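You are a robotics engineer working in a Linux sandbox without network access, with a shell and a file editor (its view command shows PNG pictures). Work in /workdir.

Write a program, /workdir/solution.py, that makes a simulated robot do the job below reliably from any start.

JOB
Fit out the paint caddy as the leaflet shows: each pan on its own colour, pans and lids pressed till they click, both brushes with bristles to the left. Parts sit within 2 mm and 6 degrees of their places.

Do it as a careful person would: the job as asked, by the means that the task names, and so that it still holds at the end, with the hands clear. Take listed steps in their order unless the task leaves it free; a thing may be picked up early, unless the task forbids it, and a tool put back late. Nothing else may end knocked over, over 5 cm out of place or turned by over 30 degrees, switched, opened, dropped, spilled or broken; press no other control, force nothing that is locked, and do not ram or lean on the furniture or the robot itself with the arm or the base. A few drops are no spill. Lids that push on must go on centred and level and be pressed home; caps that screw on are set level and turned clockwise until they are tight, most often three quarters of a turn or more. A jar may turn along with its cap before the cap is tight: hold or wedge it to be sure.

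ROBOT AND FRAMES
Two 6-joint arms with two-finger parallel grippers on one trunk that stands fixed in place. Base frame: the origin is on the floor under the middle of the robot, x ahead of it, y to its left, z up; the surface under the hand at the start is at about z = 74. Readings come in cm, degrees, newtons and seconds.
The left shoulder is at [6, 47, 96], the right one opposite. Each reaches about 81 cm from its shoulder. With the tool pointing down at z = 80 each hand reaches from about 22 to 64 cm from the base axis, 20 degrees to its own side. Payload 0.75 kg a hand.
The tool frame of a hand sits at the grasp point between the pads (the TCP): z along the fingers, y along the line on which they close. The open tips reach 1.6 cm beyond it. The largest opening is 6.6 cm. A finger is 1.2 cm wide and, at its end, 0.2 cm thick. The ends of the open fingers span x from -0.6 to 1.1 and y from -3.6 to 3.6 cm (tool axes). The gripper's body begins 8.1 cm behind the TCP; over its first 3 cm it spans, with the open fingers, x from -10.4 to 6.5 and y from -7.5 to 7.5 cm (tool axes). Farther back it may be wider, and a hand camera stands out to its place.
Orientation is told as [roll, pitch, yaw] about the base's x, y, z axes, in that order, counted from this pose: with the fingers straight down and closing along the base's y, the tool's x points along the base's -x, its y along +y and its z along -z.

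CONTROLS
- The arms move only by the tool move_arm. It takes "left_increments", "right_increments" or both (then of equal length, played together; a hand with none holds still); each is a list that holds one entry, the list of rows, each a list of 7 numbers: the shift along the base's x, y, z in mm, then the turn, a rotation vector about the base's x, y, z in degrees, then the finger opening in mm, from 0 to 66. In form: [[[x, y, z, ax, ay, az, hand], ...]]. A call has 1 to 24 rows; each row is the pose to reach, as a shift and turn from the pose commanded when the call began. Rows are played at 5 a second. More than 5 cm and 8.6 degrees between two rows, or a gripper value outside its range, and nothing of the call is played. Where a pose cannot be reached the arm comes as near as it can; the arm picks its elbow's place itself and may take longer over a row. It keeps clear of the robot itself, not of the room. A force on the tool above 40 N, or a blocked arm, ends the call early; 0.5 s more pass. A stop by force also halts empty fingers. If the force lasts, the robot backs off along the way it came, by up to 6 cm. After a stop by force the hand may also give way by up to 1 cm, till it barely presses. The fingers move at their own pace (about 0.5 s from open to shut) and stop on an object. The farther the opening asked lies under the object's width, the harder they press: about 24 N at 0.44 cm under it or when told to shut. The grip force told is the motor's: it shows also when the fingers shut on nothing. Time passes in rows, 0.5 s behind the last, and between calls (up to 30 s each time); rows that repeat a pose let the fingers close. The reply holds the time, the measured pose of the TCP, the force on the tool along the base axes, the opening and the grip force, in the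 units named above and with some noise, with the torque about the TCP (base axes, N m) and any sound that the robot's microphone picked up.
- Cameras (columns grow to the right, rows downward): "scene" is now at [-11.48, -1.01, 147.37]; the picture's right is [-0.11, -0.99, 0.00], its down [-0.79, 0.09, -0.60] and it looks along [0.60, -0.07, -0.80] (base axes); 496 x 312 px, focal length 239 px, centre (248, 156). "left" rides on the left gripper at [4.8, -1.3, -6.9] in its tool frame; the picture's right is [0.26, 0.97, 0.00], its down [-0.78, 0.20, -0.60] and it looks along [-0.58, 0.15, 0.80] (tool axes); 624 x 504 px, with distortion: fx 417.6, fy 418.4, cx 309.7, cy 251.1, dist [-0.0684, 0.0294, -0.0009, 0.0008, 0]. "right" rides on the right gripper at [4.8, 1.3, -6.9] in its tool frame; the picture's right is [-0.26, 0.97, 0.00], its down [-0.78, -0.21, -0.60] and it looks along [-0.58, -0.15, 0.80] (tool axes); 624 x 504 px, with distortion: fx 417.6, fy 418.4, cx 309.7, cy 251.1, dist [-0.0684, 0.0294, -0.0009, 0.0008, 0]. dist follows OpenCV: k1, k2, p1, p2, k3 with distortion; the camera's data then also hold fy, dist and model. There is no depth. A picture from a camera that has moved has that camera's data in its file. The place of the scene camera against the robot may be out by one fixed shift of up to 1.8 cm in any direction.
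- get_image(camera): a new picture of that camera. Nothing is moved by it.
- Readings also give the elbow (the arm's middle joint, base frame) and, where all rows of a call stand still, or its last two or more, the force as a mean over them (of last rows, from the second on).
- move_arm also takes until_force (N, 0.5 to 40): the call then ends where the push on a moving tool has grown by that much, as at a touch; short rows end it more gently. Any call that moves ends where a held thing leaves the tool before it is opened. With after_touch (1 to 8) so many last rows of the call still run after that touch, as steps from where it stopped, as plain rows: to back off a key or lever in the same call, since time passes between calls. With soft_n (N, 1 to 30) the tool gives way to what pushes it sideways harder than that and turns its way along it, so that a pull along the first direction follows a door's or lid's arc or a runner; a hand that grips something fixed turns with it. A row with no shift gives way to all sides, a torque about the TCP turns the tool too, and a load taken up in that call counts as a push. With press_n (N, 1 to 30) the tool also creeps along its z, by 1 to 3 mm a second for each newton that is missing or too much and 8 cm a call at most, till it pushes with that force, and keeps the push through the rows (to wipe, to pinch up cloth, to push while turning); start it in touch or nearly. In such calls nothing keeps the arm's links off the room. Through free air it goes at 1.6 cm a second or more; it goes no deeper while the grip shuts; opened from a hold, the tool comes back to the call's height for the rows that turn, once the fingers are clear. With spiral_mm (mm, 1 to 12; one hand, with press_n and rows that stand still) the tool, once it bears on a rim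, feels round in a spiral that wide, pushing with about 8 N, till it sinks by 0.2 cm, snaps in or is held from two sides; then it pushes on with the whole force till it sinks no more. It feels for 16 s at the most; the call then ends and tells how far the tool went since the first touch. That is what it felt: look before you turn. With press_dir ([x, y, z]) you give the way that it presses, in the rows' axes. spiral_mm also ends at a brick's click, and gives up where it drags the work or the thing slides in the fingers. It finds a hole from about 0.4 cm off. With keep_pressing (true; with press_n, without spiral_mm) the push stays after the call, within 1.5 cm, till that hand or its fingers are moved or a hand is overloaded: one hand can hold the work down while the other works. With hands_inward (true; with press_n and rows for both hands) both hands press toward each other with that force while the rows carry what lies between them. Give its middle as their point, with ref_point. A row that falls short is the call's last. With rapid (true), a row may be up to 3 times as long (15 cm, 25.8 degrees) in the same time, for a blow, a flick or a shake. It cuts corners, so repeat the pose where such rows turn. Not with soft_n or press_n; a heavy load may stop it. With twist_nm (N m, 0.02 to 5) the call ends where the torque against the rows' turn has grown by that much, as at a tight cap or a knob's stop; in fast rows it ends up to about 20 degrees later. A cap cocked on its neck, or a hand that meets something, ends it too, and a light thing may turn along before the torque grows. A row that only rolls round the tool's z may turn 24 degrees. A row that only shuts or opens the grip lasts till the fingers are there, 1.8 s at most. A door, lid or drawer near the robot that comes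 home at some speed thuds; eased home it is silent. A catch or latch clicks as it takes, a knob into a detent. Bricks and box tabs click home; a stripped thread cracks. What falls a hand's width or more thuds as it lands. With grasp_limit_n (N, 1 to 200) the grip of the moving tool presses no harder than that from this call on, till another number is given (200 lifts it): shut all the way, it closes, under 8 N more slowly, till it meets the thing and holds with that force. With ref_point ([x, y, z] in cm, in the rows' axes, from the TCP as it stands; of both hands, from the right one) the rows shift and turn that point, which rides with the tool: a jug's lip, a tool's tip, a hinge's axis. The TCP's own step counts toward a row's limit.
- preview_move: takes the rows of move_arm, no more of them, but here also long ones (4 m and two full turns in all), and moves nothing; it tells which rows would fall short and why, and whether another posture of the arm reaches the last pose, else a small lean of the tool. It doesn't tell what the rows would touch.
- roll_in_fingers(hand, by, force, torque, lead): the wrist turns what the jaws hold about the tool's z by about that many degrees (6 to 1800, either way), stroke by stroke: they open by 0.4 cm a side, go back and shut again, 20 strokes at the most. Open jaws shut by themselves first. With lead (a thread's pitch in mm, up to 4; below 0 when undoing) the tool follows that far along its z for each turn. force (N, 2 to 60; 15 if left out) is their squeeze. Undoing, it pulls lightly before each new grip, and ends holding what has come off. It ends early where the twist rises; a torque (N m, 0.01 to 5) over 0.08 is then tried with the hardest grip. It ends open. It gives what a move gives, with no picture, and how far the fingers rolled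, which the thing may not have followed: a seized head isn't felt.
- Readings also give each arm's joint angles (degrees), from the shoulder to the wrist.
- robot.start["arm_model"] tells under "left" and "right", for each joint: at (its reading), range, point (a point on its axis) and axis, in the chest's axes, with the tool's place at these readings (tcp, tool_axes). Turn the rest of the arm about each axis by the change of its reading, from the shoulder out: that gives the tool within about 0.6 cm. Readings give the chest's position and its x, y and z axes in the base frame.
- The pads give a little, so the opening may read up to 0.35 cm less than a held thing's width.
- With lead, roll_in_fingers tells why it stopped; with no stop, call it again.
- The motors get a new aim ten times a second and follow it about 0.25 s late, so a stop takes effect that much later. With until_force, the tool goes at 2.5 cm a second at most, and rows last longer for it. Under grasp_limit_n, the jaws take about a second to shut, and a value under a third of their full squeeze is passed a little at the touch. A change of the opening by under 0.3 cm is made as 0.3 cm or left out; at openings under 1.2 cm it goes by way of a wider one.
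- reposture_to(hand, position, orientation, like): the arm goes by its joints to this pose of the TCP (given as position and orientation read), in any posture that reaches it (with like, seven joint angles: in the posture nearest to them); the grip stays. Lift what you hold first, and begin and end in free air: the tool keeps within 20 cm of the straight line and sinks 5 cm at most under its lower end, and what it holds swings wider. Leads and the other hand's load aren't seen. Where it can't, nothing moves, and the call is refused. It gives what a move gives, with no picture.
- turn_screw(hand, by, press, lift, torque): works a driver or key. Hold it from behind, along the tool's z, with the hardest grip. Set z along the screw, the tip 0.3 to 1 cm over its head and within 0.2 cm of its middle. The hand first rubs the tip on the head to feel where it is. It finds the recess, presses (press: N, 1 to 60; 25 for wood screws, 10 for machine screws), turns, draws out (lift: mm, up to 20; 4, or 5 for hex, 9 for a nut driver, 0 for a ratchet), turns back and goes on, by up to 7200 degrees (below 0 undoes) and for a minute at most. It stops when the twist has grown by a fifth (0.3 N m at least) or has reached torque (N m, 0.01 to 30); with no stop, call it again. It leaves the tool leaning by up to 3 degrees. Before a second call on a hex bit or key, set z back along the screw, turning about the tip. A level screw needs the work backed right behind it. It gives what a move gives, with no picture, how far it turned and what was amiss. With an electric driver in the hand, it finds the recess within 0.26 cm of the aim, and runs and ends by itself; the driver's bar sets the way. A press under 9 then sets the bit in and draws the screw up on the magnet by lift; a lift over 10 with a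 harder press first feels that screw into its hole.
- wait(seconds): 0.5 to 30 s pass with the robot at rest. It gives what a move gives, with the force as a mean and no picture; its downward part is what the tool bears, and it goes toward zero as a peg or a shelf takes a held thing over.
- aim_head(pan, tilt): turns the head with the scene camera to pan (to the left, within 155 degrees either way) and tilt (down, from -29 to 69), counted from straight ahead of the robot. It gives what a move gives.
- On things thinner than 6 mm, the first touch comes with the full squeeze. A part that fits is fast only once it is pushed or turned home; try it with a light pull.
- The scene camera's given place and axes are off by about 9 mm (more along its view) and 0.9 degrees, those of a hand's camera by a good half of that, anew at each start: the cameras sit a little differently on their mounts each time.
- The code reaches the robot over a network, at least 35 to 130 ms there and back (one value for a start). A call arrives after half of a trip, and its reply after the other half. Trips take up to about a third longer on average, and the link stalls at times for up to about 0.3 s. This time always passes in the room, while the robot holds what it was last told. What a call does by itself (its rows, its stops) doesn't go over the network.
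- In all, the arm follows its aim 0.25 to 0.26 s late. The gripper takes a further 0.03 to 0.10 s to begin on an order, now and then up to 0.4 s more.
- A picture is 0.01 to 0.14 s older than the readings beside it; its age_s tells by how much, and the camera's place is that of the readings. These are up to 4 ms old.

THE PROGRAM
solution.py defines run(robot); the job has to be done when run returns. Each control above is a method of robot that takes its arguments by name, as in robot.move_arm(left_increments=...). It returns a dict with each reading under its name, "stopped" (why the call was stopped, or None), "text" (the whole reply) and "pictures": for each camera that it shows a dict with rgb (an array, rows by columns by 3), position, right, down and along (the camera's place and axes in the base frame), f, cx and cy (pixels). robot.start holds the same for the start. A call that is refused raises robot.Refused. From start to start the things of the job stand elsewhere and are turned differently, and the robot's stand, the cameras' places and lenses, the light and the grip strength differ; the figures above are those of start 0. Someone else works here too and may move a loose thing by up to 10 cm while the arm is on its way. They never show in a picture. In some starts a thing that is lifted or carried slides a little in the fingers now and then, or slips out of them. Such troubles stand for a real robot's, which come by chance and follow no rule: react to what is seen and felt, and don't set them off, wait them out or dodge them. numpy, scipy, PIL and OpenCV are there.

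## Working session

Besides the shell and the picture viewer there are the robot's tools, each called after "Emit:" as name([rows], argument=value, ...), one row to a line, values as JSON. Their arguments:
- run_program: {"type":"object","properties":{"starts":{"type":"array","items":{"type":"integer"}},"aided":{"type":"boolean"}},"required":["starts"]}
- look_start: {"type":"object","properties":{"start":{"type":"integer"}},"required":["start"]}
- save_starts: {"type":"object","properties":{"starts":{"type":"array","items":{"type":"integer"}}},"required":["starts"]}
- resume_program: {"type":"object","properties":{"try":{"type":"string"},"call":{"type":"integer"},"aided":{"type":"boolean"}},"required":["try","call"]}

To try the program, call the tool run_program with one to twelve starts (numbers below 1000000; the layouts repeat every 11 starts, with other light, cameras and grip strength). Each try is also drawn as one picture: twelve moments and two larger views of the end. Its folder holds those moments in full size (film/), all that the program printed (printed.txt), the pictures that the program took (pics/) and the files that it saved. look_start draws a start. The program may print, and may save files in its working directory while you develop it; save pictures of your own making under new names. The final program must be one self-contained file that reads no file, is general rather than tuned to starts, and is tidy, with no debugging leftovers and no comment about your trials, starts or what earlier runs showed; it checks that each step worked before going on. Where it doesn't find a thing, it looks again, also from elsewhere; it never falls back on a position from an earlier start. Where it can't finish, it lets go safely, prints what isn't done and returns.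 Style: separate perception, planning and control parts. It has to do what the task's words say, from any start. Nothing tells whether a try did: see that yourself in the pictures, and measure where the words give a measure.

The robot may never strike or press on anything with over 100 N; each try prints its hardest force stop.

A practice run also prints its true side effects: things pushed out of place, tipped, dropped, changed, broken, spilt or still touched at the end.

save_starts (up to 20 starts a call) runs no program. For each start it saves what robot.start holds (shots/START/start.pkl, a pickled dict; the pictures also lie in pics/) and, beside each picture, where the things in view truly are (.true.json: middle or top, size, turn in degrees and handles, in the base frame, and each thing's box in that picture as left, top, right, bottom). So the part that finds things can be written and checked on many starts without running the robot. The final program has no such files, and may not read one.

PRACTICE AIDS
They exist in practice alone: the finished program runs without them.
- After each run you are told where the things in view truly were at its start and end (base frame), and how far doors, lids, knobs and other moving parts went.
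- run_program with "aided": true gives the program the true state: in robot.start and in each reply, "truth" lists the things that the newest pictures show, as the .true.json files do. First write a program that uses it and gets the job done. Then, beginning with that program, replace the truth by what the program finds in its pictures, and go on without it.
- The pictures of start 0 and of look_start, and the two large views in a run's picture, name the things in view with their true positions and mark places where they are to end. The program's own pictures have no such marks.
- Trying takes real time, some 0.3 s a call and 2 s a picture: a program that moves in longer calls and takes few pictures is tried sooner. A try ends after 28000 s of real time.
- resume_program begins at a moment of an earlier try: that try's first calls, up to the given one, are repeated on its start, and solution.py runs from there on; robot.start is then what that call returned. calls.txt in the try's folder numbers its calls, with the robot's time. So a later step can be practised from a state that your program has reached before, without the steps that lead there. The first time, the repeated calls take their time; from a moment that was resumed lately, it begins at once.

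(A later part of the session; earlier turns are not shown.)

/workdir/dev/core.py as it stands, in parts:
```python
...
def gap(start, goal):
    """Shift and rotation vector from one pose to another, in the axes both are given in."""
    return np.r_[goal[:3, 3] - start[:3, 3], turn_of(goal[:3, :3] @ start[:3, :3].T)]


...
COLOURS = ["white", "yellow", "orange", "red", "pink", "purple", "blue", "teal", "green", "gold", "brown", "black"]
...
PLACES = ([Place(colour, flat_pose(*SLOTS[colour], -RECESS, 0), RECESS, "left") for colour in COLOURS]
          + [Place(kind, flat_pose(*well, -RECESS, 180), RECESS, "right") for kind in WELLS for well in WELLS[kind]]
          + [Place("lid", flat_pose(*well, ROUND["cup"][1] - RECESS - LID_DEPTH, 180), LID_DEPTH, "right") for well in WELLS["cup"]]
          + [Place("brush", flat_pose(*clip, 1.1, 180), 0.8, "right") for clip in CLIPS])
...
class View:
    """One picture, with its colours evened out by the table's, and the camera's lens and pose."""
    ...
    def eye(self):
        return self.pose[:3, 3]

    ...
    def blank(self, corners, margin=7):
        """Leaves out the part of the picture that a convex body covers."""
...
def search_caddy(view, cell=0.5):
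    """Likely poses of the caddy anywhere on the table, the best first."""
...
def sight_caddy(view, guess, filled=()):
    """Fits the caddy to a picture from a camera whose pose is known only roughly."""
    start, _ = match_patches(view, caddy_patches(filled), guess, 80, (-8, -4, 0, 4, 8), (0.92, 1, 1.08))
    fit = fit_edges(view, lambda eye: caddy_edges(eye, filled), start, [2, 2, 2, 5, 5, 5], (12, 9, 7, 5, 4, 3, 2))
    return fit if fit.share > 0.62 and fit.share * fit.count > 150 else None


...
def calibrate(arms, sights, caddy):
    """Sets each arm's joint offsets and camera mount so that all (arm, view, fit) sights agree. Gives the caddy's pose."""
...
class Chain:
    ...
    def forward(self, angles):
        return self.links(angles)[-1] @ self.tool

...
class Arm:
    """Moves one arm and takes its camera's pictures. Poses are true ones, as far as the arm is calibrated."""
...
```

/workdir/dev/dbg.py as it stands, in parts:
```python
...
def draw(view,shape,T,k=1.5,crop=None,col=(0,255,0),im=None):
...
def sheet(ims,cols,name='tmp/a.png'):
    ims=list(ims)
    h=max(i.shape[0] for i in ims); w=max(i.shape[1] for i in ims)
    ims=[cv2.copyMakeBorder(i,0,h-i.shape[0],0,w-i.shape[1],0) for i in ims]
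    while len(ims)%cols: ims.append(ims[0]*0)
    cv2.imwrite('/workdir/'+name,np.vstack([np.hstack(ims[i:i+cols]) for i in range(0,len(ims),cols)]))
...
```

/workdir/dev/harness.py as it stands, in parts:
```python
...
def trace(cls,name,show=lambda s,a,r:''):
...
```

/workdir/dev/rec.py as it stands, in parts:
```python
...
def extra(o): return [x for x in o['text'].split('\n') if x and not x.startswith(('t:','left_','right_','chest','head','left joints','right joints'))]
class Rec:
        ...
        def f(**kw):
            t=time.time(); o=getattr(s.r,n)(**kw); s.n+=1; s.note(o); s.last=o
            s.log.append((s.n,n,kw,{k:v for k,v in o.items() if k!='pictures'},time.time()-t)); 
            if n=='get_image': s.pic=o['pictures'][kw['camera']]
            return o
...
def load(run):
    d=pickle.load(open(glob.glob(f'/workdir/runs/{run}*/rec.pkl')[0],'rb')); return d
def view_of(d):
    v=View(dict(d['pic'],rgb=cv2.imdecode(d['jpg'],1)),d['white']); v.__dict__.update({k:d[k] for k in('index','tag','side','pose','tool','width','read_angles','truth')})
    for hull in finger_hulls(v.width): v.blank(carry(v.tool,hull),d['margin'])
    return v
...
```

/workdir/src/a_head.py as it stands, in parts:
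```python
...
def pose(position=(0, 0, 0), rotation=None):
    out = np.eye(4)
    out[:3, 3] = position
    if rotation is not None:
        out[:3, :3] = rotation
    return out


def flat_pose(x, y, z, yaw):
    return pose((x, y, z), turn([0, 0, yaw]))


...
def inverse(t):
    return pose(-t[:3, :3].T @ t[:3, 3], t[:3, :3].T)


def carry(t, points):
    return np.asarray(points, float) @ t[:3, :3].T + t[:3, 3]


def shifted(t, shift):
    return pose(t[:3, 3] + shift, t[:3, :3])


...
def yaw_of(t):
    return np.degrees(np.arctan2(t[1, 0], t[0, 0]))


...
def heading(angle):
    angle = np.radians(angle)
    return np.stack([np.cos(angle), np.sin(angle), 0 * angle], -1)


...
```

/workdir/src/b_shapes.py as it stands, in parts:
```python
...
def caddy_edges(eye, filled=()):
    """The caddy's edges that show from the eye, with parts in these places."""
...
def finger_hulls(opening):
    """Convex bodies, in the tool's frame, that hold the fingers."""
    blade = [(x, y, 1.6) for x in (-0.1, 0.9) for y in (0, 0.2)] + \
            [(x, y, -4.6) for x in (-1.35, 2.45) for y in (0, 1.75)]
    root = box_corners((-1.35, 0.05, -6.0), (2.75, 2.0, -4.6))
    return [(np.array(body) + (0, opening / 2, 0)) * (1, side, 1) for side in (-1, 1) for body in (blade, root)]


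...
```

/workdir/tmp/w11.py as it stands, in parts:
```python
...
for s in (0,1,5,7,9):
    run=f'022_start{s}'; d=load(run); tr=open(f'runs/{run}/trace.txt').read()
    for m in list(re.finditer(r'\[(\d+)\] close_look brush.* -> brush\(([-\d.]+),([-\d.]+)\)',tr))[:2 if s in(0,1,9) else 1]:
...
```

View /workdir/runs/024_start41/film.png

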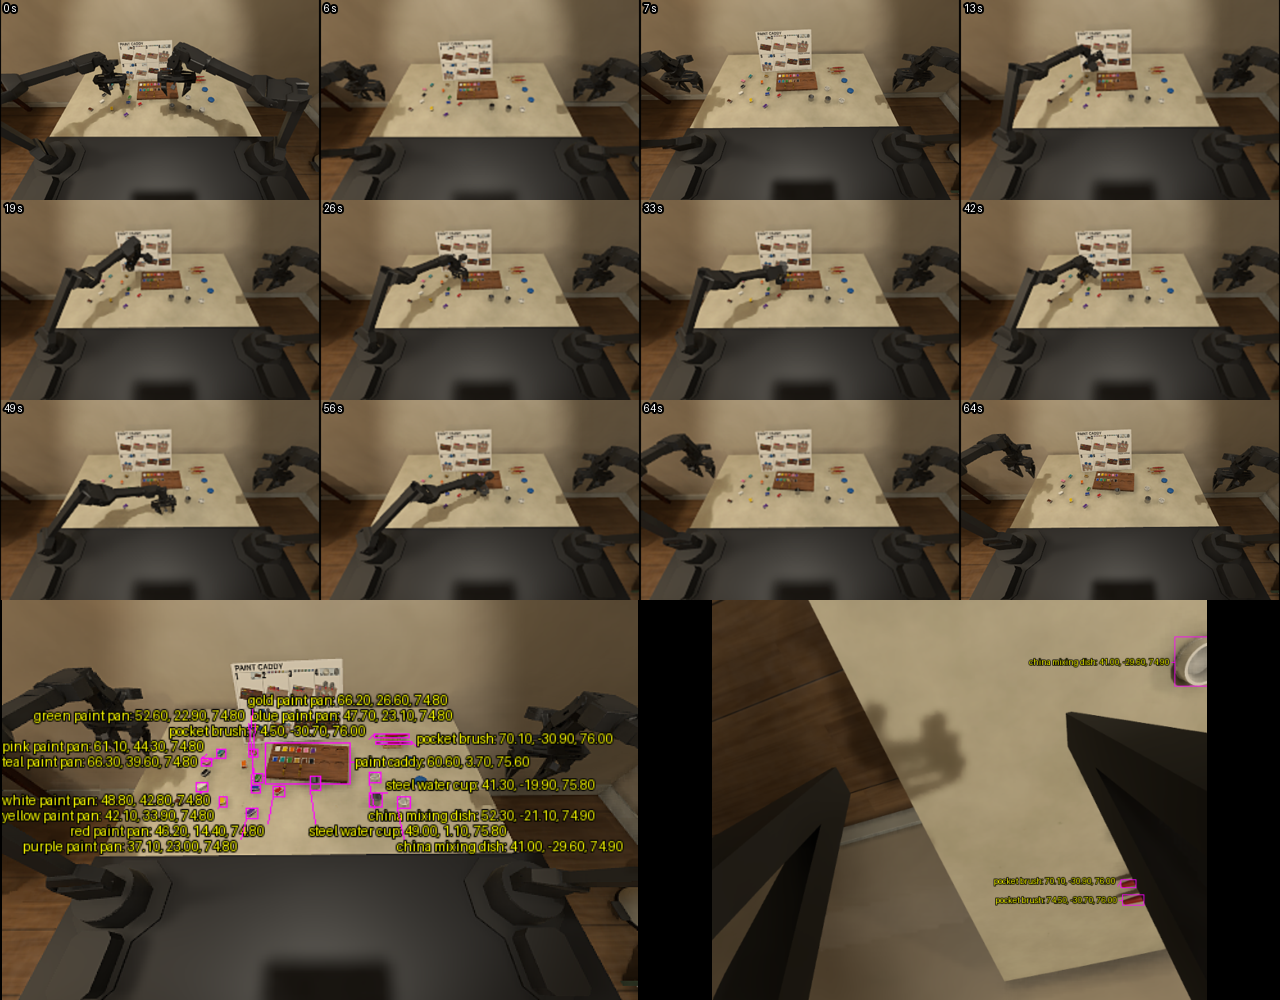

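```bash
cd /workdir && cat > tmp/t2.py <<'E'
import sys; sys.path.insert(0,'/workdir/dev')
from rec import *; from dbg import *
d=load('024_start41')
for n,name,kw,o,t in d['log']:
    if name=='move_arm' and 'left_increments' in kw: print(n,len(kw['left_increments'][0]),o['left_position'],o['left_orientation'],o['left_joint angles'],o['left_wrist_force'],extra(o))
ims=[]
for v in d['views']:
    vw=view_of(v); g=search_caddy(vw)[0]; f=sight_caddy(vw,g)
    print(v['index'],v['tool'][:3,3], f and (round(f.share,2),f.count,f.pose[:3,3],yaw_of(f.pose)), g[:3,3],yaw_of(g))
    ims.append(cv2.resize(draw(vw,caddy_edges,f.pose if f else g,1.0),None,fx=.6,fy=.6,interpolation=cv2.INTER_AREA))
sheet(ims,4)
E
python tmp/t2.py
```

```text
1 10 [30.97, 51.79, 100.04] [0.1, -0.1, -0.2] [-10.8, -18.6, 0.0, 120.8, -0.1, 77.8, -11.0] [3.9, 0.2, 1.3] []
5 13 [46.36, 30.14, 93.98] [9.5, -12.5, -89.4] [18.9, 10.4, 0.0, 101.5, 10.2, 55.3, -74.4] [-6.0, 1.7, 0.9] []
6 12 [59.59, 12.0, 89.42] [29.7, 2.8, -161.1] [27.6, 48.2, 0.0, 51.0, 21.3, 58.5, -142.0] [-14.3, 7.8, -1.5] []
8 7 [54.38, 8.96, 83.14] [16.2, 23.3, -157.6] [42.4, 45.6, 0.0, 68.0, -19.3, 42.8, -107.2] [12.9, -11.1, -3.7] []
10 11 [54.65, 18.21, 94.55] [9.4, 23.0, -92.2] [38.9, 57.1, 0.0, 22.6, -24.9, 105.1, -60.8] [10.5, -7.6, 2.1] []
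12 12 [52.32, 16.75, 84.41] [26.0, -18.7, -69.1] [37.8, 31.8, 0.0, 92.5, -27.3, 29.4, -6.2] [8.6, -6.9, -3.3] []
14 9 [55.49, 11.46, 82.8] [-9.8, -12.4, -32.9] [32.4, 53.0, 0.0, 51.1, 11.1, 64.1, -5.4] [-14.5, 8.4, 0.6] []
16 12 [45.16, 3.85, 94.14] [6.9, -32.3, 17.6] [58.5, 50.8, 0.0, 38.1, -32.9, 90.3, 77.6] [-1.1, 3.4, -4.3] []
18 12 [57.02, 11.46, 85.51] [-38.7, -11.7, 82.9] [44.2, 46.0, 0.0, 67.1, -42.7, 47.8, 147.0] [1.5, -2.0, 3.4] []
20 15 [59.97, 18.34, 81.36] [20.1, -17.4, -25.4] [35.2, 54.1, 0.0, 54.4, -26.4, 60.6, 23.8] [-12.5, 8.5, 0.9] []
21 15 [62.02, 24.72, 77.55] [3.4, 10.3, -121.2] [24.9, 63.3, 0.0, 40.1, -10.4, 72.3, -93.8] [-18.3, 8.8, 2.0] []
23 11 [36.79, 5.16, 78.2] [7.9, 13.6, -55.8] [56.6, 56.6, 0.0, 53.0, -7.7, 84.2, 1.5] [-6.3, 9.4, 2.0] []
25 11 [30.94, -4.35, 77.15] [-11.3, 7.2, -3.1] [59.9, 53.6, 0.0, 60.8, 14.0, 60.6, 51.1] [9.1, -15.0, -5.0] []
27 9 [37.03, -14.42, 78.9] [-25.1, 7.5, 46.3] [63.8, 70.3, 0.0, 26.7, -2.3, 56.9, 112.5] [-7.6, 18.0, 2.6] []
29 15 [48.56, -1.28, 77.51] [11.5, -14.5, -52.4] [52.1, 66.8, 0.0, 34.6, -12.7, 64.6, 5.2] [1.9, -4.5, -5.5] []
30 15 [54.78, 8.05, 76.84] [9.5, 17.6, -125.3] [44.5, 70.0, 0.0, 29.7, -19.6, 74.3, -77.9] [-0.9, -7.7, 5.8] ['left hand out of reach, approached as far as the arm can: row 12 (row 12: joint 2 at its end (1 is at the shoulder); short by 0.6 cm and 4.0 degrees)']
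31 19 [42.13, 50.54, 99.42] [0.3, 6.6, -7.8] [-4.7, 6.1, 0.0, 95.3, -1.7, 85.0, -12.3] [9.1, 0.7, -0.4] []
7 [59.44 11.93 89.45] (np.float64(0.88), 692, array([59.46,  2.2 , 74.57]), np.float64(-88.47926371304692)) [60.   3.  75.8] -87.99999999999999
9 [54.63  7.99 83.84] (np.float64(0.98), 418, array([62.43, -2.23, 75.87]), np.float64(-87.04905137865077)) [62.  -2.  75.8] -87.99999999999999
11 [51.85 14.21 95.14] None [51.5  1.  75.8] 92.0
13 [47.83 15.67 85.69] None [38.   6.5 75.8] 12.0
15 [52.62  8.17 85.98] None [51.  -7.  75.8] -84.00000000000003
17 [40.87  1.64 94.2 ] None [ 36.  -12.   75.8] 12.0
19 [52.32  9.82 85.84] (np.float64(0.99), 189, array([ 58.66, -10.09,  80.48]), np.float64(-91.58688296046121)) [ 59.  -11.   75.8] -91.99999999999999
22 [61.75 36.06 85.5 ] None [67.  13.  75.8] 104.0
24 [40.61 14.56 85.25] None [57.5 18.5 75.8] -144.0
26 [37.19  5.08 84.73] None [60.5  5.5 75.8] -36.000000000000014
28 [46.82 -5.63 87.96] None [69.5 15.5 75.8] -64.0
```

View /workdir/tmp/a.png

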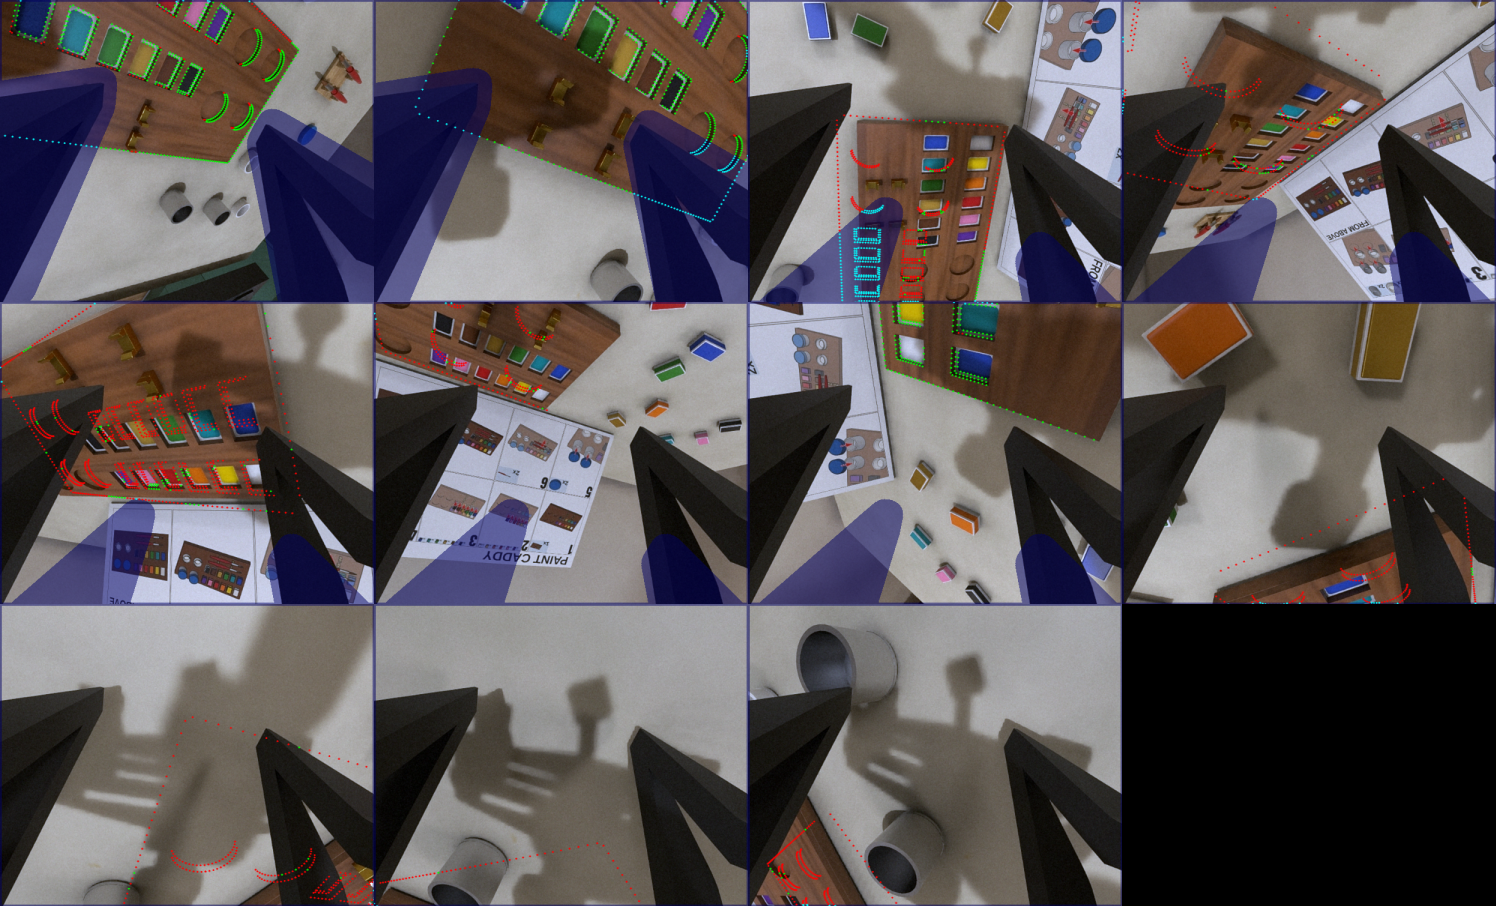

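```bash
cd /workdir && cat > tmp/t3.py <<'E'
import sys; sys.path.insert(0,'/workdir/dev')
from rec import *; from dbg import *
run=sys.argv[1]
d=load(run)
class R: pass
r=R(); r.start=dict(d['start'],pictures={})
for s in('left','right'):
    j=json.load(open(f'runs/{run}/pics/000_{s}.json')); j['rgb']=cv2.imread(f'runs/{run}/pics/000_{s}.png')[:,:,::-1]; r.start['pictures'][s]=j
arm=Arm(r,'left'); raw=Arm(r,'left')
print(arm.read_mount)
sights=[];guess=None
for v in d['views'][:7]:
    def mk(a):
        vw=View(dict(v['pic'],rgb=cv2.imdecode(v['jpg'],1)),v['white']); vw.read_angles=v['read_angles']; vw.tool=a.chain.forward(vw.read_angles+a.offsets); vw.pose=vw.tool@a.mount
        for hull in finger_hulls(6.6): vw.blank(carry(vw.tool,hull),22)
        return vw
    vw=mk(raw); f=sight_caddy(vw,search_caddy(vw)[0]) or sight_caddy(vw,flat_pose(60.4,2,75.8,-88))
    print(v['index'],'raw',f and (round(f.share,2),f.count,gap(flat_pose(60.4,2,75.8,-88),f.pose)), v['read_angles'])
    vw=mk(arm); f=(guess is not None and sight_caddy(vw,guess)) or sight_caddy(vw,search_caddy(vw)[0])
    if f:
        sights.append((arm,vw,f)); guess,_=calibrate([arm],sights,f.pose if guess is None else guess)
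        print('   cal',round(f.share,2),f.count,gap(flat_pose(60.4,2,75.8,-88),f.pose),arm.offsets,gap(np.eye(4),inverse(arm.read_mount)@arm.mount),guess[:2,3],yaw_of(guess))
E
python tmp/t3.py 024_start41
```

```text
[[ 0.26 -0.78 -0.58  4.88]
 [ 0.97  0.21  0.15 -1.28]
 [ 0.   -0.6   0.8  -6.99]
 [ 0.    0.    0.    1.  ]]
7 raw (np.float64(0.88), 692, array([-0.94,  0.2 , -1.23,  2.09,  1.84, -0.45])) [  27.74   47.83   51.68   21.36   58.1  -141.92]
   cal 0.88 692 [-0.94  0.2  -1.23  2.09  1.84 -0.45] [ 0.02 -0.12 -0.81  1.08 -1.57 -0.18] [-0.1  -0.06  0.08 -0.01  0.13  0.13] [60.66  1.1 ] -87.87584394627862
9 raw (np.float64(0.98), 420, array([ 1.52, -2.99, -1.18,  2.56,  0.15,  1.21])) [  42.55   45.51   68.3   -19.54   42.64 -106.81]
   cal 0.98 418 [ 2.03 -4.23  0.07 -0.   -0.92  0.95] [ 1.13 -7.12  9.91 11.75 -6.91  3.1 ] [-0.24 -3.05 -1.67 10.89 -4.71 -0.62] [62.66  1.77] -78.36983971823005
11 raw (np.float64(0.95), 793, array([ 1.37, -1.54, -2.32,  4.33,  1.19,  2.39])) [ 39.04  57.    22.89 -24.94 105.04 -60.62]
13 raw (np.float64(0.91), 781, array([ 2.09, -2.93, -1.67,  3.35,  0.88,  1.5 ])) [ 37.98  31.89  92.28 -27.29  29.59  -6.04]
15 raw None [32.53 53.07 50.89 11.03 64.14 -5.23]
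17 raw (np.float64(0.95), 630, array([ 2.07, -1.46,  0.05,  2.34,  0.27,  2.94])) [ 58.52  50.74  38.08 -32.88  90.34  77.6 ]
19 raw (np.float64(0.99), 185, array([ 2.31, -2.52, -0.4 ,  1.77,  0.37,  1.8 ])) [ 44.15  45.76  67.52 -42.82  47.64 147.19]
   cal 0.99 189 [ -1.74 -12.09   4.68 -17.52   1.88  -3.86] [-11.83 -19.52  22.25   3.56  -7.01  -6.03] [ 0.39 -5.95  4.79 -2.22 -1.75 -0.76] [67.93 12.55] -81.09583020941028
```

```bash
cd /workdir && cat > tmp/t4.py <<'E'
import sys; sys.path.insert(0,'/workdir/dev')
from rec import *; from dbg import *
def arms_of(run,d):
    class R: pass
    r=R(); r.start=dict(d['start'],pictures={})
    for s in('left','right'):
        j=json.load(open(f'/workdir/runs/{run}/pics/000_{s}.json')); j['rgb']=cv2.imread(f'/workdir/runs/{run}/pics/000_{s}.png')[:,:,::-1]; r.start['pictures'][s]=j
    return {s:Arm(r,s) for s in('left','right')}
def mk(v,a,m=22):
    vw=View(dict(v['pic'],rgb=cv2.imdecode(v['jpg'],1)),v['white']); vw.read_angles=v['read_angles']; vw.tool=a.chain.forward(vw.read_angles+a.offsets); vw.pose=vw.tool@a.mount
    for hull in finger_hulls(v['width']): vw.blank(carry(vw.tool,hull),m)
    return vw
if __name__=='__main__':
    run='024_start41'; d=load(run); arm=arms_of(run,d)['left']
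    T=flat_pose(60.4,2,75.8,-88); sights=[]; ims=[]
    for v in d['views'][:7]:
        vw=mk(v,arm); f=None
        for g in [T]+[shifted(T,3*w) for w in heading(np.arange(6)*60.)]:
            f=f or sight_caddy(vw,g)
        print(v['index'],f and (round(f.share,2),f.count,gap(T,f.pose), np.sqrt(np.diag(f.covariance))),v['read_angles'])
        if f: sights.append((arm,vw,f)); ims.append(draw(vw,caddy_edges,f.pose,1.0))
    sheet(ims[:1]+ims[4:5],2)
    for sub_ in (sights,sights[1:]):
        c,_=calibrate([arm],sub_,T); print(arm.offsets,gap(np.eye(4),inverse(arm.read_mount)@arm.mount),c[:2,3],yaw_of(c))
        for a,vw,f in sights: print('   ',gap(c,arm.chain.forward(vw.read_angles+arm.offsets)@arm.mount@inverse(vw.pose)@f.pose))
E
python tmp/t4.py
```

```text
7 (np.float64(0.87), 692, array([-0.94,  0.2 , -1.23,  2.1 ,  1.84, -0.45]), array([0.01, 0.01, 0.02, 0.06, 0.08, 0.03])) [  27.74   47.83   51.68   21.36   58.1  -141.92]
9 (np.float64(0.98), 420, array([ 1.52, -2.99, -1.18,  2.56,  0.15,  1.22]), array([0.01, 0.01, 0.01, 0.05, 0.08, 0.04])) [  42.55   45.51   68.3   -19.54   42.64 -106.81]
11 (np.float64(0.95), 793, array([ 1.37, -1.54, -2.32,  4.33,  1.18,  2.38]), array([0.02, 0.02, 0.03, 0.09, 0.12, 0.05])) [ 39.04  57.    22.89 -24.94 105.04 -60.62]
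13 (np.float64(0.91), 781, array([ 2.09, -2.93, -1.67,  3.35,  0.88,  1.5 ]), array([0.03, 0.03, 0.02, 0.06, 0.08, 0.08])) [ 37.98  31.89  92.28 -27.29  29.59  -6.04]
15 (np.float64(0.92), 586, array([ 0.87, -3.39, -1.57,  3.3 ,  2.53, -0.16]), array([0.02, 0.01, 0.02, 0.08, 0.08, 0.07])) [32.53 53.07 50.89 11.03 64.14 -5.23]
17 (np.float64(0.95), 630, array([ 2.07, -1.46,  0.05,  2.34,  0.27,  2.94]), array([0.02, 0.01, 0.02, 0.08, 0.1 , 0.08])) [ 58.52  50.74  38.08 -32.88  90.34  77.6 ]
19 (np.float64(0.99), 185, array([ 2.31, -2.52, -0.38,  1.7 ,  0.35,  1.79]), array([0.03, 0.02, 0.1 , 0.33, 0.15, 0.1 ])) [ 44.15  45.76  67.52 -42.82  47.64 147.19]
[-16.01  -0.75   0.99   1.99  -3.28  -1.54] [ 0.24 -0.31 -0.2  -0.69 -0.47 -0.22] [73.33 14.99] -72.34908588542295
    [-2.05  2.89  0.12 -0.31  0.05 -0.33]
    [ 0.03 -0.17 -0.01 -0.23  0.09 -0.12]
    [-0.66  0.25 -1.07  0.52  1.24 -0.47]
    [ 0.01 -0.04 -0.01 -0.11 -0.1  -0.05]
    [-0.04 -0.25  0.04 -0.31 -0.06 -0.17]
    [-0.    0.01  0.03 -0.11  0.16 -0.11]
    [ 0.01 -0.01  0.05 -0.22  0.19  0.09]
[-1.11  0.03  0.2   1.82 -3.21 -1.4 ] [ 0.19 -0.07 -0.55 -0.65 -0.43 -0.19] [62.83 -1.38] -87.25299848377446
    [-1.14  3.68  0.04 -0.18  0.13 -0.24]
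    [ 0.   -0.02 -0.01 -0.13  0.05 -0.04]
    [-0.46  0.46 -1.09  0.99  0.92 -0.27]
    [ 0.03  0.02 -0.   -0.   -0.11  0.05]
    [-0.01 -0.01  0.   -0.11  0.05 -0.08]
    [ 0.   -0.03  0.07  0.01  0.09  0.09]
    [-0.01 -0.02  0.07 -0.13  0.2   0.16]
```

View /workdir/tmp/a.png

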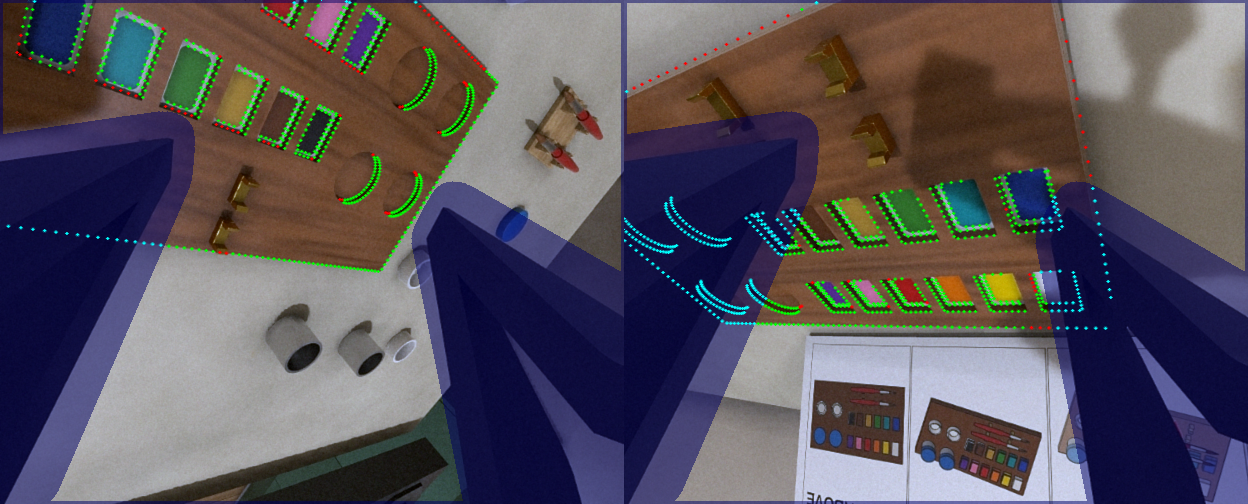

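```bash
cd /workdir && grep -n "" runs/024_start33/trace.txt | awk '/held6/,/done7/' | cut -d: -f2- | cut -c1-230 | head -90
```

```text
[239] CHECKPOINT held6 239
[242] watch caddy (33.53,2.48,75.76,-91.0) s0.86 n261 held [ 0.39 -0.01  2.21] [ 0.  -0.4  0.3] s1.00 rel [-0.09 -0.42  1.61 -3.34  4.62 -0.04] T[(77.2, 6)]
[248] press 9.0 False F[0.4, -0.8, 16.1] rel [-0.06 -0.02  0.32 -0.08  0.02 -0.62]
[249] watch caddy (33.54,2.53,75.76,-90.9) s0.79 n269 held [ 0.38 -0.    2.13] [ 0.8 -0.7 -0.4] s0.98 rel [-0.   -0.   -0.11 -0.79 -0.28  0.06] T[(75.6, 4)]
[249] enter blue [1. 1.] False sunk 0.11
[251] watch caddy (33.54,2.46,75.74,-91.0) s0.78 n409 held [ 0.39 -0.01  2.12] [ 1.2 -0.5 -0.5] s1.00 rel [ 0.19  0.25  1.62  2.82 -4.75  0.19] T[(77.3, 5)]
[254] press 9.0 False F[-2.2, 4.1, 9.0] rel [-0.11  0.04  0.06 -0.05  0.08 -0.04]
[255] watch caddy (33.47,2.47,75.71,-90.9) s0.84 n262 held [ 0.41 -0.03  2.09] [ 1.4 -0.7  0. ] s1.00 rel [-0.12  0.13 -0.35 -0.17  0.07 -0.64] T[(75.3, 1)]
[256] press 12.0 False F[-3.4, 6.0, 13.0] rel [-0.12  0.13  0.16  0.12  0.04 -0.35]
[257] watch caddy (33.50,2.50,75.73,-90.8) s0.83 n265 held [ 0.41 -0.03  2.08] [ 1.6 -0.6  0.1] s1.00 rel [-0.11  0.12 -0.35 -0.1   0.11 -0.57] T[(75.3, 1)]
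[258]    TEXT stopped in row 9 (left hand): the force on the tool passed its limit at 42 N (the readings are from after the stop); the commanded pose is now the measured one ['stops so far: 1, the hardest at 42 N', 'stopped in row
[258] press TROUBLE the left arm was stopped in row 9 (left hand): the force on the tool passed its limit at 42 N (the readings are from after the stop); the commanded pose is now the measured one
[258] enter TROUBLE the left arm was stopped in row 9 (left hand): the force on the tool passed its limit at 42 N (the readings are from after the stop); the commanded pose is now the measured one
[259]    TEXT None ['stops so far: 1, the hardest at 42 N']
[260]    TEXT None ['stops so far: 1, the hardest at 42 N']
[261]    TEXT None ['stops so far: 1, the hardest at 42 N']
[262]    TEXT None ['stops so far: 1, the hardest at 42 N']
[263]    TEXT None ['stops so far: 1, the hardest at 42 N']
[264]    TEXT None ['stops so far: 1, the hardest at 42 N']
[264] set_down blue(49.7,17.8) s1.00 d60
[264] fill TROUBLE the left arm was stopped in row 9 (left hand): the force on the tool passed its limit at 42 N (the readings are from after the stop); the commanded pose is now the measured one
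[265]    TEXT None ['stops so far: 1, the hardest at 42 N']
[266] close_look blue(49.7,17.8) s1.00 d60 -> blue(49.7,17.8) s1.00 d17
[267]    TEXT None ['stops so far: 1, the hardest at 42 N']
[268]    TEXT None ['stops so far: 1, the hardest at 42 N']
[269]    TEXT None ['stops so far: 1, the hardest at 42 N']
[270]    TEXT None ['stops so far: 1, the hardest at 42 N']
[271]    TEXT None ['stops so far: 1, the hardest at 42 N']
[271] take blue w3.08 lean 0 skew 0 off [0.05 0.   0.06]
[271] CHECKPOINT held6 271
[272]    TEXT None ['stops so far: 1, the hardest at 42 N']
[273]    TEXT None ['stops so far: 1, the hardest at 42 N']
[274] watch caddy (33.46,2.56,75.78,-90.8) s0.86 n262 held [ 0.36 -0.01  2.26] [ 0.1 -0.4 -0.6] s1.00 rel [-0.14 -0.33  1.49 -3.27  4.61  0.68] T[(77.1, 6)]
[275]    TEXT None ['stops so far: 1, the hardest at 42 N']
[276]    TEXT None ['stops so far: 1, the hardest at 42 N']
[277]    TEXT None ['stops so far: 1, the hardest at 42 N']
[277] press 9.0 False F[0.1, -0.7, 15.8] rel [ 0.01 -0.03  0.26  0.15 -0.13 -0.31]
[278] watch caddy (33.52,2.49,75.73,-90.8) s0.82 n267 held [ 0.37 -0.    2.13] [ 0.8 -0.3 -1.1] s0.96 rel [-0.08 -0.08 -0.01 -0.51  0.09  0.24] T[(75.6, 4)]
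[278] enter blue [1. 1.] False sunk 0.01
[279]    TEXT None ['stops so far: 1, the hardest at 42 N']
[280] watch caddy (33.49,2.47,75.74,-90.9) s0.81 n414 held [ 0.38 -0.01  2.11] [ 1.2 -0.3 -1. ] s0.99 rel [ 0.23  0.16  1.45  3.14 -4.92 -0.12] T[(77.1, 5)]
[281]    TEXT None ['stops so far: 1, the hardest at 42 N']
[282]    TEXT None ['stops so far: 1, the hardest at 42 N']
[283]    TEXT None ['heard: snap', 'stops so far: 1, the hardest at 42 N']
[283] press 9.0 True F[-4.4, 4.0, 11.7] rel [-0.22 -0.07  0.1  -0.07  0.17  0.32]
[283] enter blue [-1. -1.] True sunk 0.40
[284]    TEXT None ['stops so far: 1, the hardest at 42 N']
[285]    TEXT None ['stops so far: 1, the hardest at 42 N']
[286]    TEXT None ['stops so far: 1, the hardest at 42 N']
[287] watch caddy (33.37,2.55,75.77,-90.5) s0.90 n716
[287] find_in blue sits=True [-0.01 -0.    0.06  0.1  -0.05 -0.94] s1.00 T[([33.1, 16.2, 76.1], [75.3, 76.9], 0, 89.0)] [([33.1, 2.9], -90.0)]
[287] fill blue DONE
[287] CHECKPOINT done6 287
[288]    TEXT None ['stops so far: 1, the hardest at 42 N']
[289] close_look teal(54.9,36.4) s1.00 d21 -> teal(54.8,36.4) s1.00 d17
[290]    TEXT None ['stops so far: 1, the hardest at 42 N']
[291]    TEXT None ['stops so far: 1, the hardest at 42 N']
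[292]    TEXT None ['stops so far: 1, the hardest at 42 N']
[292] take teal w3.08 lean 0 skew 0 off [0.03 0.   0.09]
[292] CHECKPOINT held7 292
[293]    TEXT None ['stops so far: 1, the hardest at 42 N']
[294] watch caddy (33.35,2.61,75.76,-90.6) s0.92 n256 held [ 0.39 -0.01  2.18] [-0.2 -0.4  0.1] s1.00 rel [-0.32 -0.45  1.49 -3.7   4.87 -0.37] T[(77.1, 6)]
[295]    TEXT None ['stops so far: 1, the hardest at 42 N']
[296]    TEXT None ['stops so far: 1, the hardest at 42 N']
[297]    TEXT None ['stops so far: 1, the hardest at 42 N']
[297] press 9.0 False F[2.2, -3.0, 10.2] rel [-0.11  0.09 -0.05 -0.05  0.    0.31]
[298] watch caddy (33.36,2.61,75.74,-90.5) s0.82 n248 held [ 0.4  -0.01  2.01] [ 0.4 -1.5 -0. ] s1.00 rel [-0.11  0.1  -0.35 -0.66 -1.01  0.35] T[(75.3, 2)]
[299]    TEXT None ['stops so far: 1, the hardest at 42 N']
[299] press 12.0 False F[-0.6, 1.8, 9.6] rel [-0.09  0.12  0.16  0.14  0.02  0.41]
[300] watch caddy (33.36,2.64,75.74,-90.5) s0.83 n248 held [ 0.4  -0.02  2.01] [ 0.7 -1.5  0.1] s1.00 rel [-0.06  0.12 -0.33 -0.21  0.07  0.25] T[(75.4, 1)]
[301]    TEXT stopped in row 9 (left hand): the force on the tool passed its limit at 46 N (the readings are from after the stop); the commanded pose is now the measured one ['stops so far: 2, the hardest at 46 N', 'stopped in row
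[301] press TROUBLE the left arm was stopped in row 9 (left hand): the force on the tool passed its limit at 46 N (the readings are from after the stop); the commanded pose is now the measured one
[301] enter TROUBLE the left arm was stopped in row 9 (left hand): the force on the tool passed its limit at 46 N (the readings are from after the stop); the commanded pose is now the measured one
[302]    TEXT None ['stops so far: 2, the hardest at 46 N']
[303]    TEXT None ['stops so far: 2, the hardest at 46 N']
[304]    TEXT None ['stops so far: 2, the hardest at 46 N']
[305]    TEXT None ['stops so far: 2, the hardest at 46 N']
[306]    TEXT None ['stops so far: 2, the hardest at 46 N']
[306] set_down teal(55.0,36.4) s1.00 d60
[306] fill TROUBLE the left arm was stopped in row 9 (left hand): the force on the tool passed its limit at 46 N (the readings are from after the stop); the commanded pose is now the measured one
[307]    TEXT None ['stops so far: 2, the hardest at 46 N']
[308] close_look teal(55.0,36.4) s1.00 d60 -> teal(55.0,36.3) s1.00 d18
[309]    TEXT None ['stops so far: 2, the hardest at 46 N']
[310]    TEXT None ['stops so far: 2, the hardest at 46 N']
[311]    TEXT None ['stops so far: 2, the hardest at 46 N']
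[311] take teal w3.08 lean 0 skew 0 off [-0.08  0.   -0.07]
[311] CHECKPOINT held7 311
[312]    TEXT None ['stops so far: 2, the hardest at 46 N']
[313] watch caddy (33.33,2.66,75.73,-90.5) s0.88 n267 held [ 0.41 -0.01  2.07] [-0.2 -0.2  0.1] s1.00 rel [-0.34 -0.34  1.74 -3.13  4.83 -0.23] T[(77.3, 6)]
[314]    TEXT None ['stops so far: 2, the hardest at 46 N']
```

```bash
cd /workdir && for s in 33 34 35 36 37 38 39 40 42 43; do echo -n "$s: "; grep -E "enter " runs/024_start$s/trace.txt | awk '{k=$3; if(k!=p){printf " %s:",k}; p=k; if($0~/TROUBLE/) printf "X"; else if($0~/True/) printf "+"; else printf "-"}'; echo; done; grep -h "tamp" runs/024*/trace.txt
```

```text
33:  white:+ yellow:+ orange:+ red:+ pink:+ purple:+ blue:- TROUBLE:X blue:-+ TROUBLE:X teal:------- TROUBLE:X green:+ gold:+ brown:-+ black:+ dish:++ cup:++ lid:++ brush:++
34:  white:+ yellow:+ orange:+ red:+ pink:+ purple:+ blue:+ teal:------------+ green:+ gold:+ brown:+ black:+ dish:++ cup:++ lid:++ brush:++
35:  white:+ yellow:+ orange:+ red:+ pink:+ purple:+ blue:+ teal:+ green:+ gold:+ brown:+ black:+ dish:++ cup:++ lid:+++ brush:++
36:  white:+ yellow:+ orange:-+ red:+ pink:+ purple:+ blue:+ teal:+ green:+ gold:+ brown:+ black:+ dish:++ cup:++ lid:+ brush:++++++
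37:  white:+ yellow:+ orange:+ red:+ pink:+ purple:+ blue:+ teal:+ green:+ gold:+ brown:+ black:+ dish:++ cup:++ lid:++ brush:++
38:  white:+ yellow:+ orange:+ red:+ pink:+ purple:+ blue:+ teal:+ green:+ gold:-+ brown:-+ black:+ dish:++ cup:++ lid:++ brush:++
39:  white:+ yellow:+ orange:-+ red:-+ pink:+ purple:+ blue:+ teal:+ green:+ gold:-------+ brown:+ black:+ dish:++ cup:++ lid:++ brush:++
40:  white:+ yellow:+ orange:+ red:+ pink:+ purple:+ blue:+ teal:+ green:+ gold:+ brown:+ black:+ dish:++ cup:++ lid:++ brush:++
42:  white:+ yellow:+ orange:+ red:+ pink:+ purple:-+ blue:+ teal:+ green:+ gold:+ brown:-+ black:+ dish:++ cup:++ lid:++ brush:+++
43:  white:+ TROUBLE:X yellow:-+ orange:------------- TROUBLE:X red:-------+ pink:-------------+ purple:+ blue:-- TROUBLE:X blue:- TROUBLE:X blue:- TROUBLE:X teal:- TROUBLE:X teal:------- TROUBLE:X green:-+ gold:-------+ brown:-+ black:-+ dish:++ cup:++ lid:++ brush:+++
[179] tamp yellow True
[371] tamp black True
[179] tamp orange True
[402] tamp gold True
[161] tamp white True
[442] tamp red True
[601] tamp pink True
[868] tamp green True
[954] tamp gold True
[986] tamp brown True
[1025] tamp black True
```

```bash
cd /workdir && grep -v "stops so far.*'\]$" runs/024_start43/trace.txt | awk '/CHECKPOINT home/,/done2/' | cut -c1-200 | head -80
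```

```text
[131] CHECKPOINT home 131
[133] close_look white(53.2,49.1) s0.86 d46 -> white(53.2,48.9) s1.00 d16
[136] take white w3.1 lean 0 skew 0 off [ 0.02  0.   -0.08]
[136] CHECKPOINT held0 136
[138] watch caddy (34.20,2.23,75.77,-88.7) s0.97 n249 held [0.34 0.04 2.1 ] [-0.4  0.1  0.3] s1.00 rel [-0.44 -0.59  1.32 -3.21  5.33 -0.57] T[(76.9, 6)]
[143] press 9.0 False F[-1.5, 1.0, 4.1] rel [ 0.02  0.21  0.1   0.32 -0.3   0.01]
[144] watch caddy (34.20,2.21,75.79,-88.8) s0.88 n253 held [0.38 0.04 2.07] [-0.2  1.1  0.2] s0.79 rel [-0.06  0.18 -0.4   0.06  0.63  0.24] T[(75.4, 0)]
[145] press 12.0 False F[0.7, 0.4, 5.1] rel [-0.05  0.18  0.1   0.16 -0.08  0.16]
[146] watch caddy (34.23,2.20,75.76,-88.8) s0.88 n259 held [0.39 0.04 2.07] [-0.2  1.4  0.2] s0.81 rel [-0.07  0.15 -0.38  0.23  0.23  0.1 ] T[(75.4, 1)]
[147] press 15.0 False F[2.7, -1.0, 6.1] rel [-0.06  0.15  0.12  0.32 -0.27  0.12]
[148] watch caddy (34.23,2.22,75.78,-88.8) s0.90 n261 held [0.38 0.04 2.07] [-0.2  1.2 -0. ] s0.79 rel [-0.04  0.15 -0.4   0.23 -0.48  0.37] T[(75.4, 2)]
[148] enter white [1. 1.] True sunk 0.40
[152] watch caddy (34.24,2.19,75.76,-88.8) s0.90 n785
[152] find_in white sits=True [ 0.01 -0.02  0.12  0.39  0.34 -0.15] s0.94 T[([39.6, 15.3, 76.2], [75.4, 77.0], 0, -90.0)] [([33.7, 2.0], -90.0)]
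[158]    TEXT None ['heard: snap']
[161] tamp white True
[161] fill white DONE
[161] CHECKPOINT done0 161
[163] close_look yellow(34.4,32.3) s1.00 d40 -> yellow(34.4,32.3) s1.00 d16
[167] take yellow w3.1 lean 0 skew 0 off [ 0.08  0.   -0.05]
[167] CHECKPOINT held1 167
[169] watch caddy (34.20,2.19,75.78,-88.8) s0.95 n257 held [0.37 0.04 2.2 ] [-0.1 -0.  -0.1] s1.00 rel [-0.28 -0.11  1.67 -3.28  4.62  0.26] T[(77.3, 6)]
[173] press 9.0 False F[3.2, -2.7, 9.3] rel [-0.06  0.07 -0.03 -0.09 -0.1  -0.41]
[174] watch caddy (34.20,2.23,75.79,-88.8) s0.91 n218 held [0.36 0.08 1.95] [ 0.4 -0.1 -1. ] s0.59 rel [-0.    0.12 -0.29 -0.71 -0.09  0.52] T[(75.4, 7)]
[175] press 12.0 False F[1.8, -2.1, 10.1] rel [ 0.01  0.12  0.2   0.11 -0.02  0.03]
[176] watch caddy (34.21,2.23,75.79,-88.8) s0.91 n217 held [0.39 0.06 1.89] [ 1.1  0.6 -2.2] s0.62 rel [-0.03  0.09 -0.23 -0.58  0.64  1.24] T[(75.5, 6)]
[177] press TROUBLE the left arm was stopped in row 9 (left hand): the force on the tool passed its limit at 42 N (the readings are from after the stop); the commanded pose is now the measured one
[177] enter TROUBLE the left arm was stopped in row 9 (left hand): the force on the tool passed its limit at 42 N (the readings are from after the stop); the commanded pose is now the measured one
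[182] set_down yellow(34.4,32.3) s1.00 d60
[182] fill TROUBLE the left arm was stopped in row 9 (left hand): the force on the tool passed its limit at 42 N (the readings are from after the stop); the commanded pose is now the measured one
[184] close_look yellow(34.4,32.3) s1.00 d60 -> yellow(34.3,32.3) s1.00 d16
[187] take yellow w3.1 lean 0 skew 0 off [-0.1   0.    0.02]
[187] CHECKPOINT held1 187
[189] watch caddy (34.19,2.21,75.78,-88.8) s0.94 n249 held [0.21 0.04 2.25] [-0.2 -0.1 -0. ] s1.00 rel [-0.38 -0.33  1.65 -3.52  4.92  0.26] T[(77.3, 6)]
[195] press 9.0 False F[-6.5, 7.4, 10.7] rel [ 0.05  0.03  0.31  0.06 -0.02 -0.45]
[196] watch caddy (34.21,2.22,75.77,-88.8) s0.89 n224 held [0.2  0.04 2.18] [ 0.7 -0.2 -0.7] s0.86 rel [ 0.07  0.01 -0.11 -0.85 -0.1   0.24] T[(75.6, 4)]
[196] enter yellow [1. 1.] False sunk 0.11
[198] watch caddy (34.21,2.21,75.78,-88.8) s0.96 n304 held [0.22 0.02 2.15] [ 1.2  0.3 -0.6] s1.00 rel [ 0.24  0.46  1.46  2.89 -4.55 -0.32] T[(77.2, 5)]
[202] press 9.0 True F[-5.1, 5.0, 8.9] rel [-0.25 -0.15  0.02 -0.35  0.11  0.28]
[202] enter yellow [-1. -1.] True sunk 0.48
[206] watch caddy (33.99,2.38,75.78,-88.0) s0.89 n689
[206] find_in yellow sits=True [-0.   -0.    0.08  0.29 -0.22 -0.77] s1.00 T[([39.2, 12.7, 76.1], [75.3, 76.9], 0, 90.0)] [([33.5, 2.2], -89.0)]
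[206] fill yellow DONE
[206] CHECKPOINT done1 206
[208] close_look orange(57.4,31.0) s1.00 d42 -> orange(57.3,31.0) s0.97 d16
[211] take orange w3.1 lean 0 skew 0 off [0.02 0.   0.08]
[211] CHECKPOINT held2 211
[214] watch caddy (33.98,2.40,75.79,-87.9) s0.92 n261 held [0.37 0.03 2.21] [ 0.1 -0.1  0.1] s1.00 rel [-0.39 -0.22  1.63 -3.32  4.78 -0.31] T[(77.2, 6)]
[218] press 9.0 False F[-0.4, 0.1, 9.3] rel [ 0.03 -0.06  0.18 -0.07 -0.14 -0.18]
[219] watch caddy (33.99,2.37,75.78,-87.9) s0.86 n230 held [0.36 0.04 2.  ] [ 0.9 -0.2 -0.6] s0.93 rel [ 0.01 -0.06 -0.1  -0.98 -0.22  0.51] T[(75.6, 3)]
[219] enter orange [1. 1.] False sunk 0.10
[221] watch caddy (33.99,2.39,75.76,-87.9) s0.89 n303 held [0.38 0.03 1.98] [ 1.5  0.3 -0.4] s1.00 rel [ 0.14  0.09  1.23  2.83 -4.25 -0.16] T[(76.9, 5)]
[224] press 9.0 False F[5.5, -5.7, 6.4] rel [-0.11  0.08  0.25  0.25 -0.15  0.21]
[225] watch caddy (33.93,2.45,75.77,-87.7) s0.88 n226 held [0.37 0.01 1.98] [ 2.2 -0.1 -0.2] s0.95 rel [-0.01  0.16 -0.25 -0.38 -0.54 -0.2 ] T[(75.5, 2)]
[226] press 12.0 False F[1.7, -1.1, 10.1] rel [-0.02  0.16  0.27  0.32 -0.35 -0.1 ]
[227] watch caddy (33.93,2.45,75.77,-87.7) s0.88 n225 held [0.37 0.   1.97] [ 2.6 -0.1 -0. ] s0.96 rel [-0.03  0.15 -0.23 -0.1  -0.32 -0.28] T[(75.5, 1)]
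[228] press 15.0 False F[1.6, -0.7, 9.3] rel [-0.02  0.16  0.27  0.19 -0.32 -0.17]
[229] watch caddy (33.94,2.44,75.76,-87.7) s0.87 n226 held [ 0.38 -0.    1.97] [ 2.8 -0.   0.1] s1.00 rel [-0.03  0.14 -0.21 -0.04 -0.25 -0.28] T[(75.6, 1)]
[229] enter orange [-1. -1.] False sunk 0.21
[231] watch caddy (33.92,2.43,75.77,-87.7) s0.90 n267 held [ 0.39 -0.01  1.96] [3.1 0.1 0.2] s1.00 rel [-0.18  0.19  1.54  3.34  4.94 -0.11] T[(77.1, 6)]
[235] press 9.0 False F[0.6, 0.5, 13.5] rel [-0.06  0.24  0.31  0.24  0.08 -0.27]
[236] watch caddy (33.95,2.45,75.77,-87.7) s0.87 n225 held [ 0.38 -0.01  1.96] [3.1 0.1 0.2] s1.00 rel [-0.03  0.21 -0.2   0.21  0.08 -0.3 ] T[(75.6, 0)]
[236] enter orange [ 1. -1.] False sunk 0.20
[238] watch caddy (33.94,2.43,75.76,-87.7) s0.94 n297 held [ 0.39 -0.01  1.96] [3.  0.3 0.2] s1.00 rel [ 0.08 -0.23  1.22 -3.46 -4.77 -0.18] T[(76.8, 6)]
[241] press 9.0 False F[-4.1, 4.6, 10.7] rel [ 0.26 -0.24  0.49 -0.   -0.38 -0.2 ]
[242] watch caddy (33.94,2.44,75.78,-87.7) s0.86 n238 held [ 0.4  -0.01  1.91] [ 2.9  0.8 -0.1] s1.00 rel [ 0.26 -0.24  0.02  0.08  0.23  0.11] T[(75.8, 0)]
[242] enter orange [-1.  1.] False sunk -0.02
[244] watch caddy (33.94,2.43,75.77,-87.7) s0.95 n257 held [ 0.4  -0.    1.91] [ 2.8  0.9 -0.1] s1.00 rel [-0.25 -0.29  1.62 -3.16  4.84 -0.03] T[(77.2, 6)]
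[248] press 9.0 False F[-6.0, 6.6, 10.1] rel [-0.02  0.08  0.35 -0.11  0.   -0.06]
[249] watch caddy (33.93,2.46,75.76,-87.7) s0.87 n231 held [0.38 0.   1.86] [ 2.8 -1.3  0.3] s0.93 rel [ 0.03  0.09 -0.08 -0.12 -2.1  -0.53] T[(75.6, 2)]
[249] enter orange [1. 1.] False sunk 0.08
[251] watch caddy (33.95,2.43,75.78,-87.7) s0.89 n288 held [ 0.39 -0.    1.85] [ 2.9 -1.1  0.4] s1.00 rel [ 0.16  0.22  1.31  3.1  -4.73 -0.04] T[(76.9, 6)]
[254] press 9.0 False F[-2.8, 3.0, 8.1] rel [-0.1   0.18  0.24  0.28  0.11 -0.55]
[255] watch caddy (33.86,2.49,75.78,-87.5) s0.85 n200 held [ 0.46 -0.02  1.72] [2.2 0.6 0.9] s0.96 rel [-0.08  0.27 -0.12  0.97  1.81 -1.27] T[(75.5, 3)]
[255] enter orange [-1. -1.] False sunk 0.12
[261] set_down orange(57.2,30.9) s1.00 d60
[261] fill TROUBLE the orange does not go into its place
[263] close_look orange(57.2,30.9) s1.00 d60 -> orange(57.3,31.0) s1.00 d16
[266] take orange w3.1 lean 0 skew 0 off [-0.03  0.    0.15]
[266] CHECKPOINT held2 266
```

```bash
cd /workdir && cat > tmp/t5.py <<'E'
import sys,re; sys.path.insert(0,'/workdir/dev')
from rec import *; from dbg import *
run=sys.argv[1]; d=load(run); tr=open(f'runs/{run}/trace.txt').read()
ims=[]
for i in map(int,sys.argv[3:]):
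    v=[v for v in d['views'] if v['index']==i][0]; vw=view_of(v)
    m=re.search(rf'\[{i}\] watch caddy \(([^)]*)\)',tr); c=flat_pose(*map(float,m[1].split(',')))
    filled=PLACES[:COLOURS.index(sys.argv[2])]
    im=draw(vw,lambda e:caddy_edges(e,filled),c,1.5)
    ims.append(im)
sheet(ims,2)
E
python tmp/t5.py 024_start43 orange 236 242
```

```text
(no output)
```

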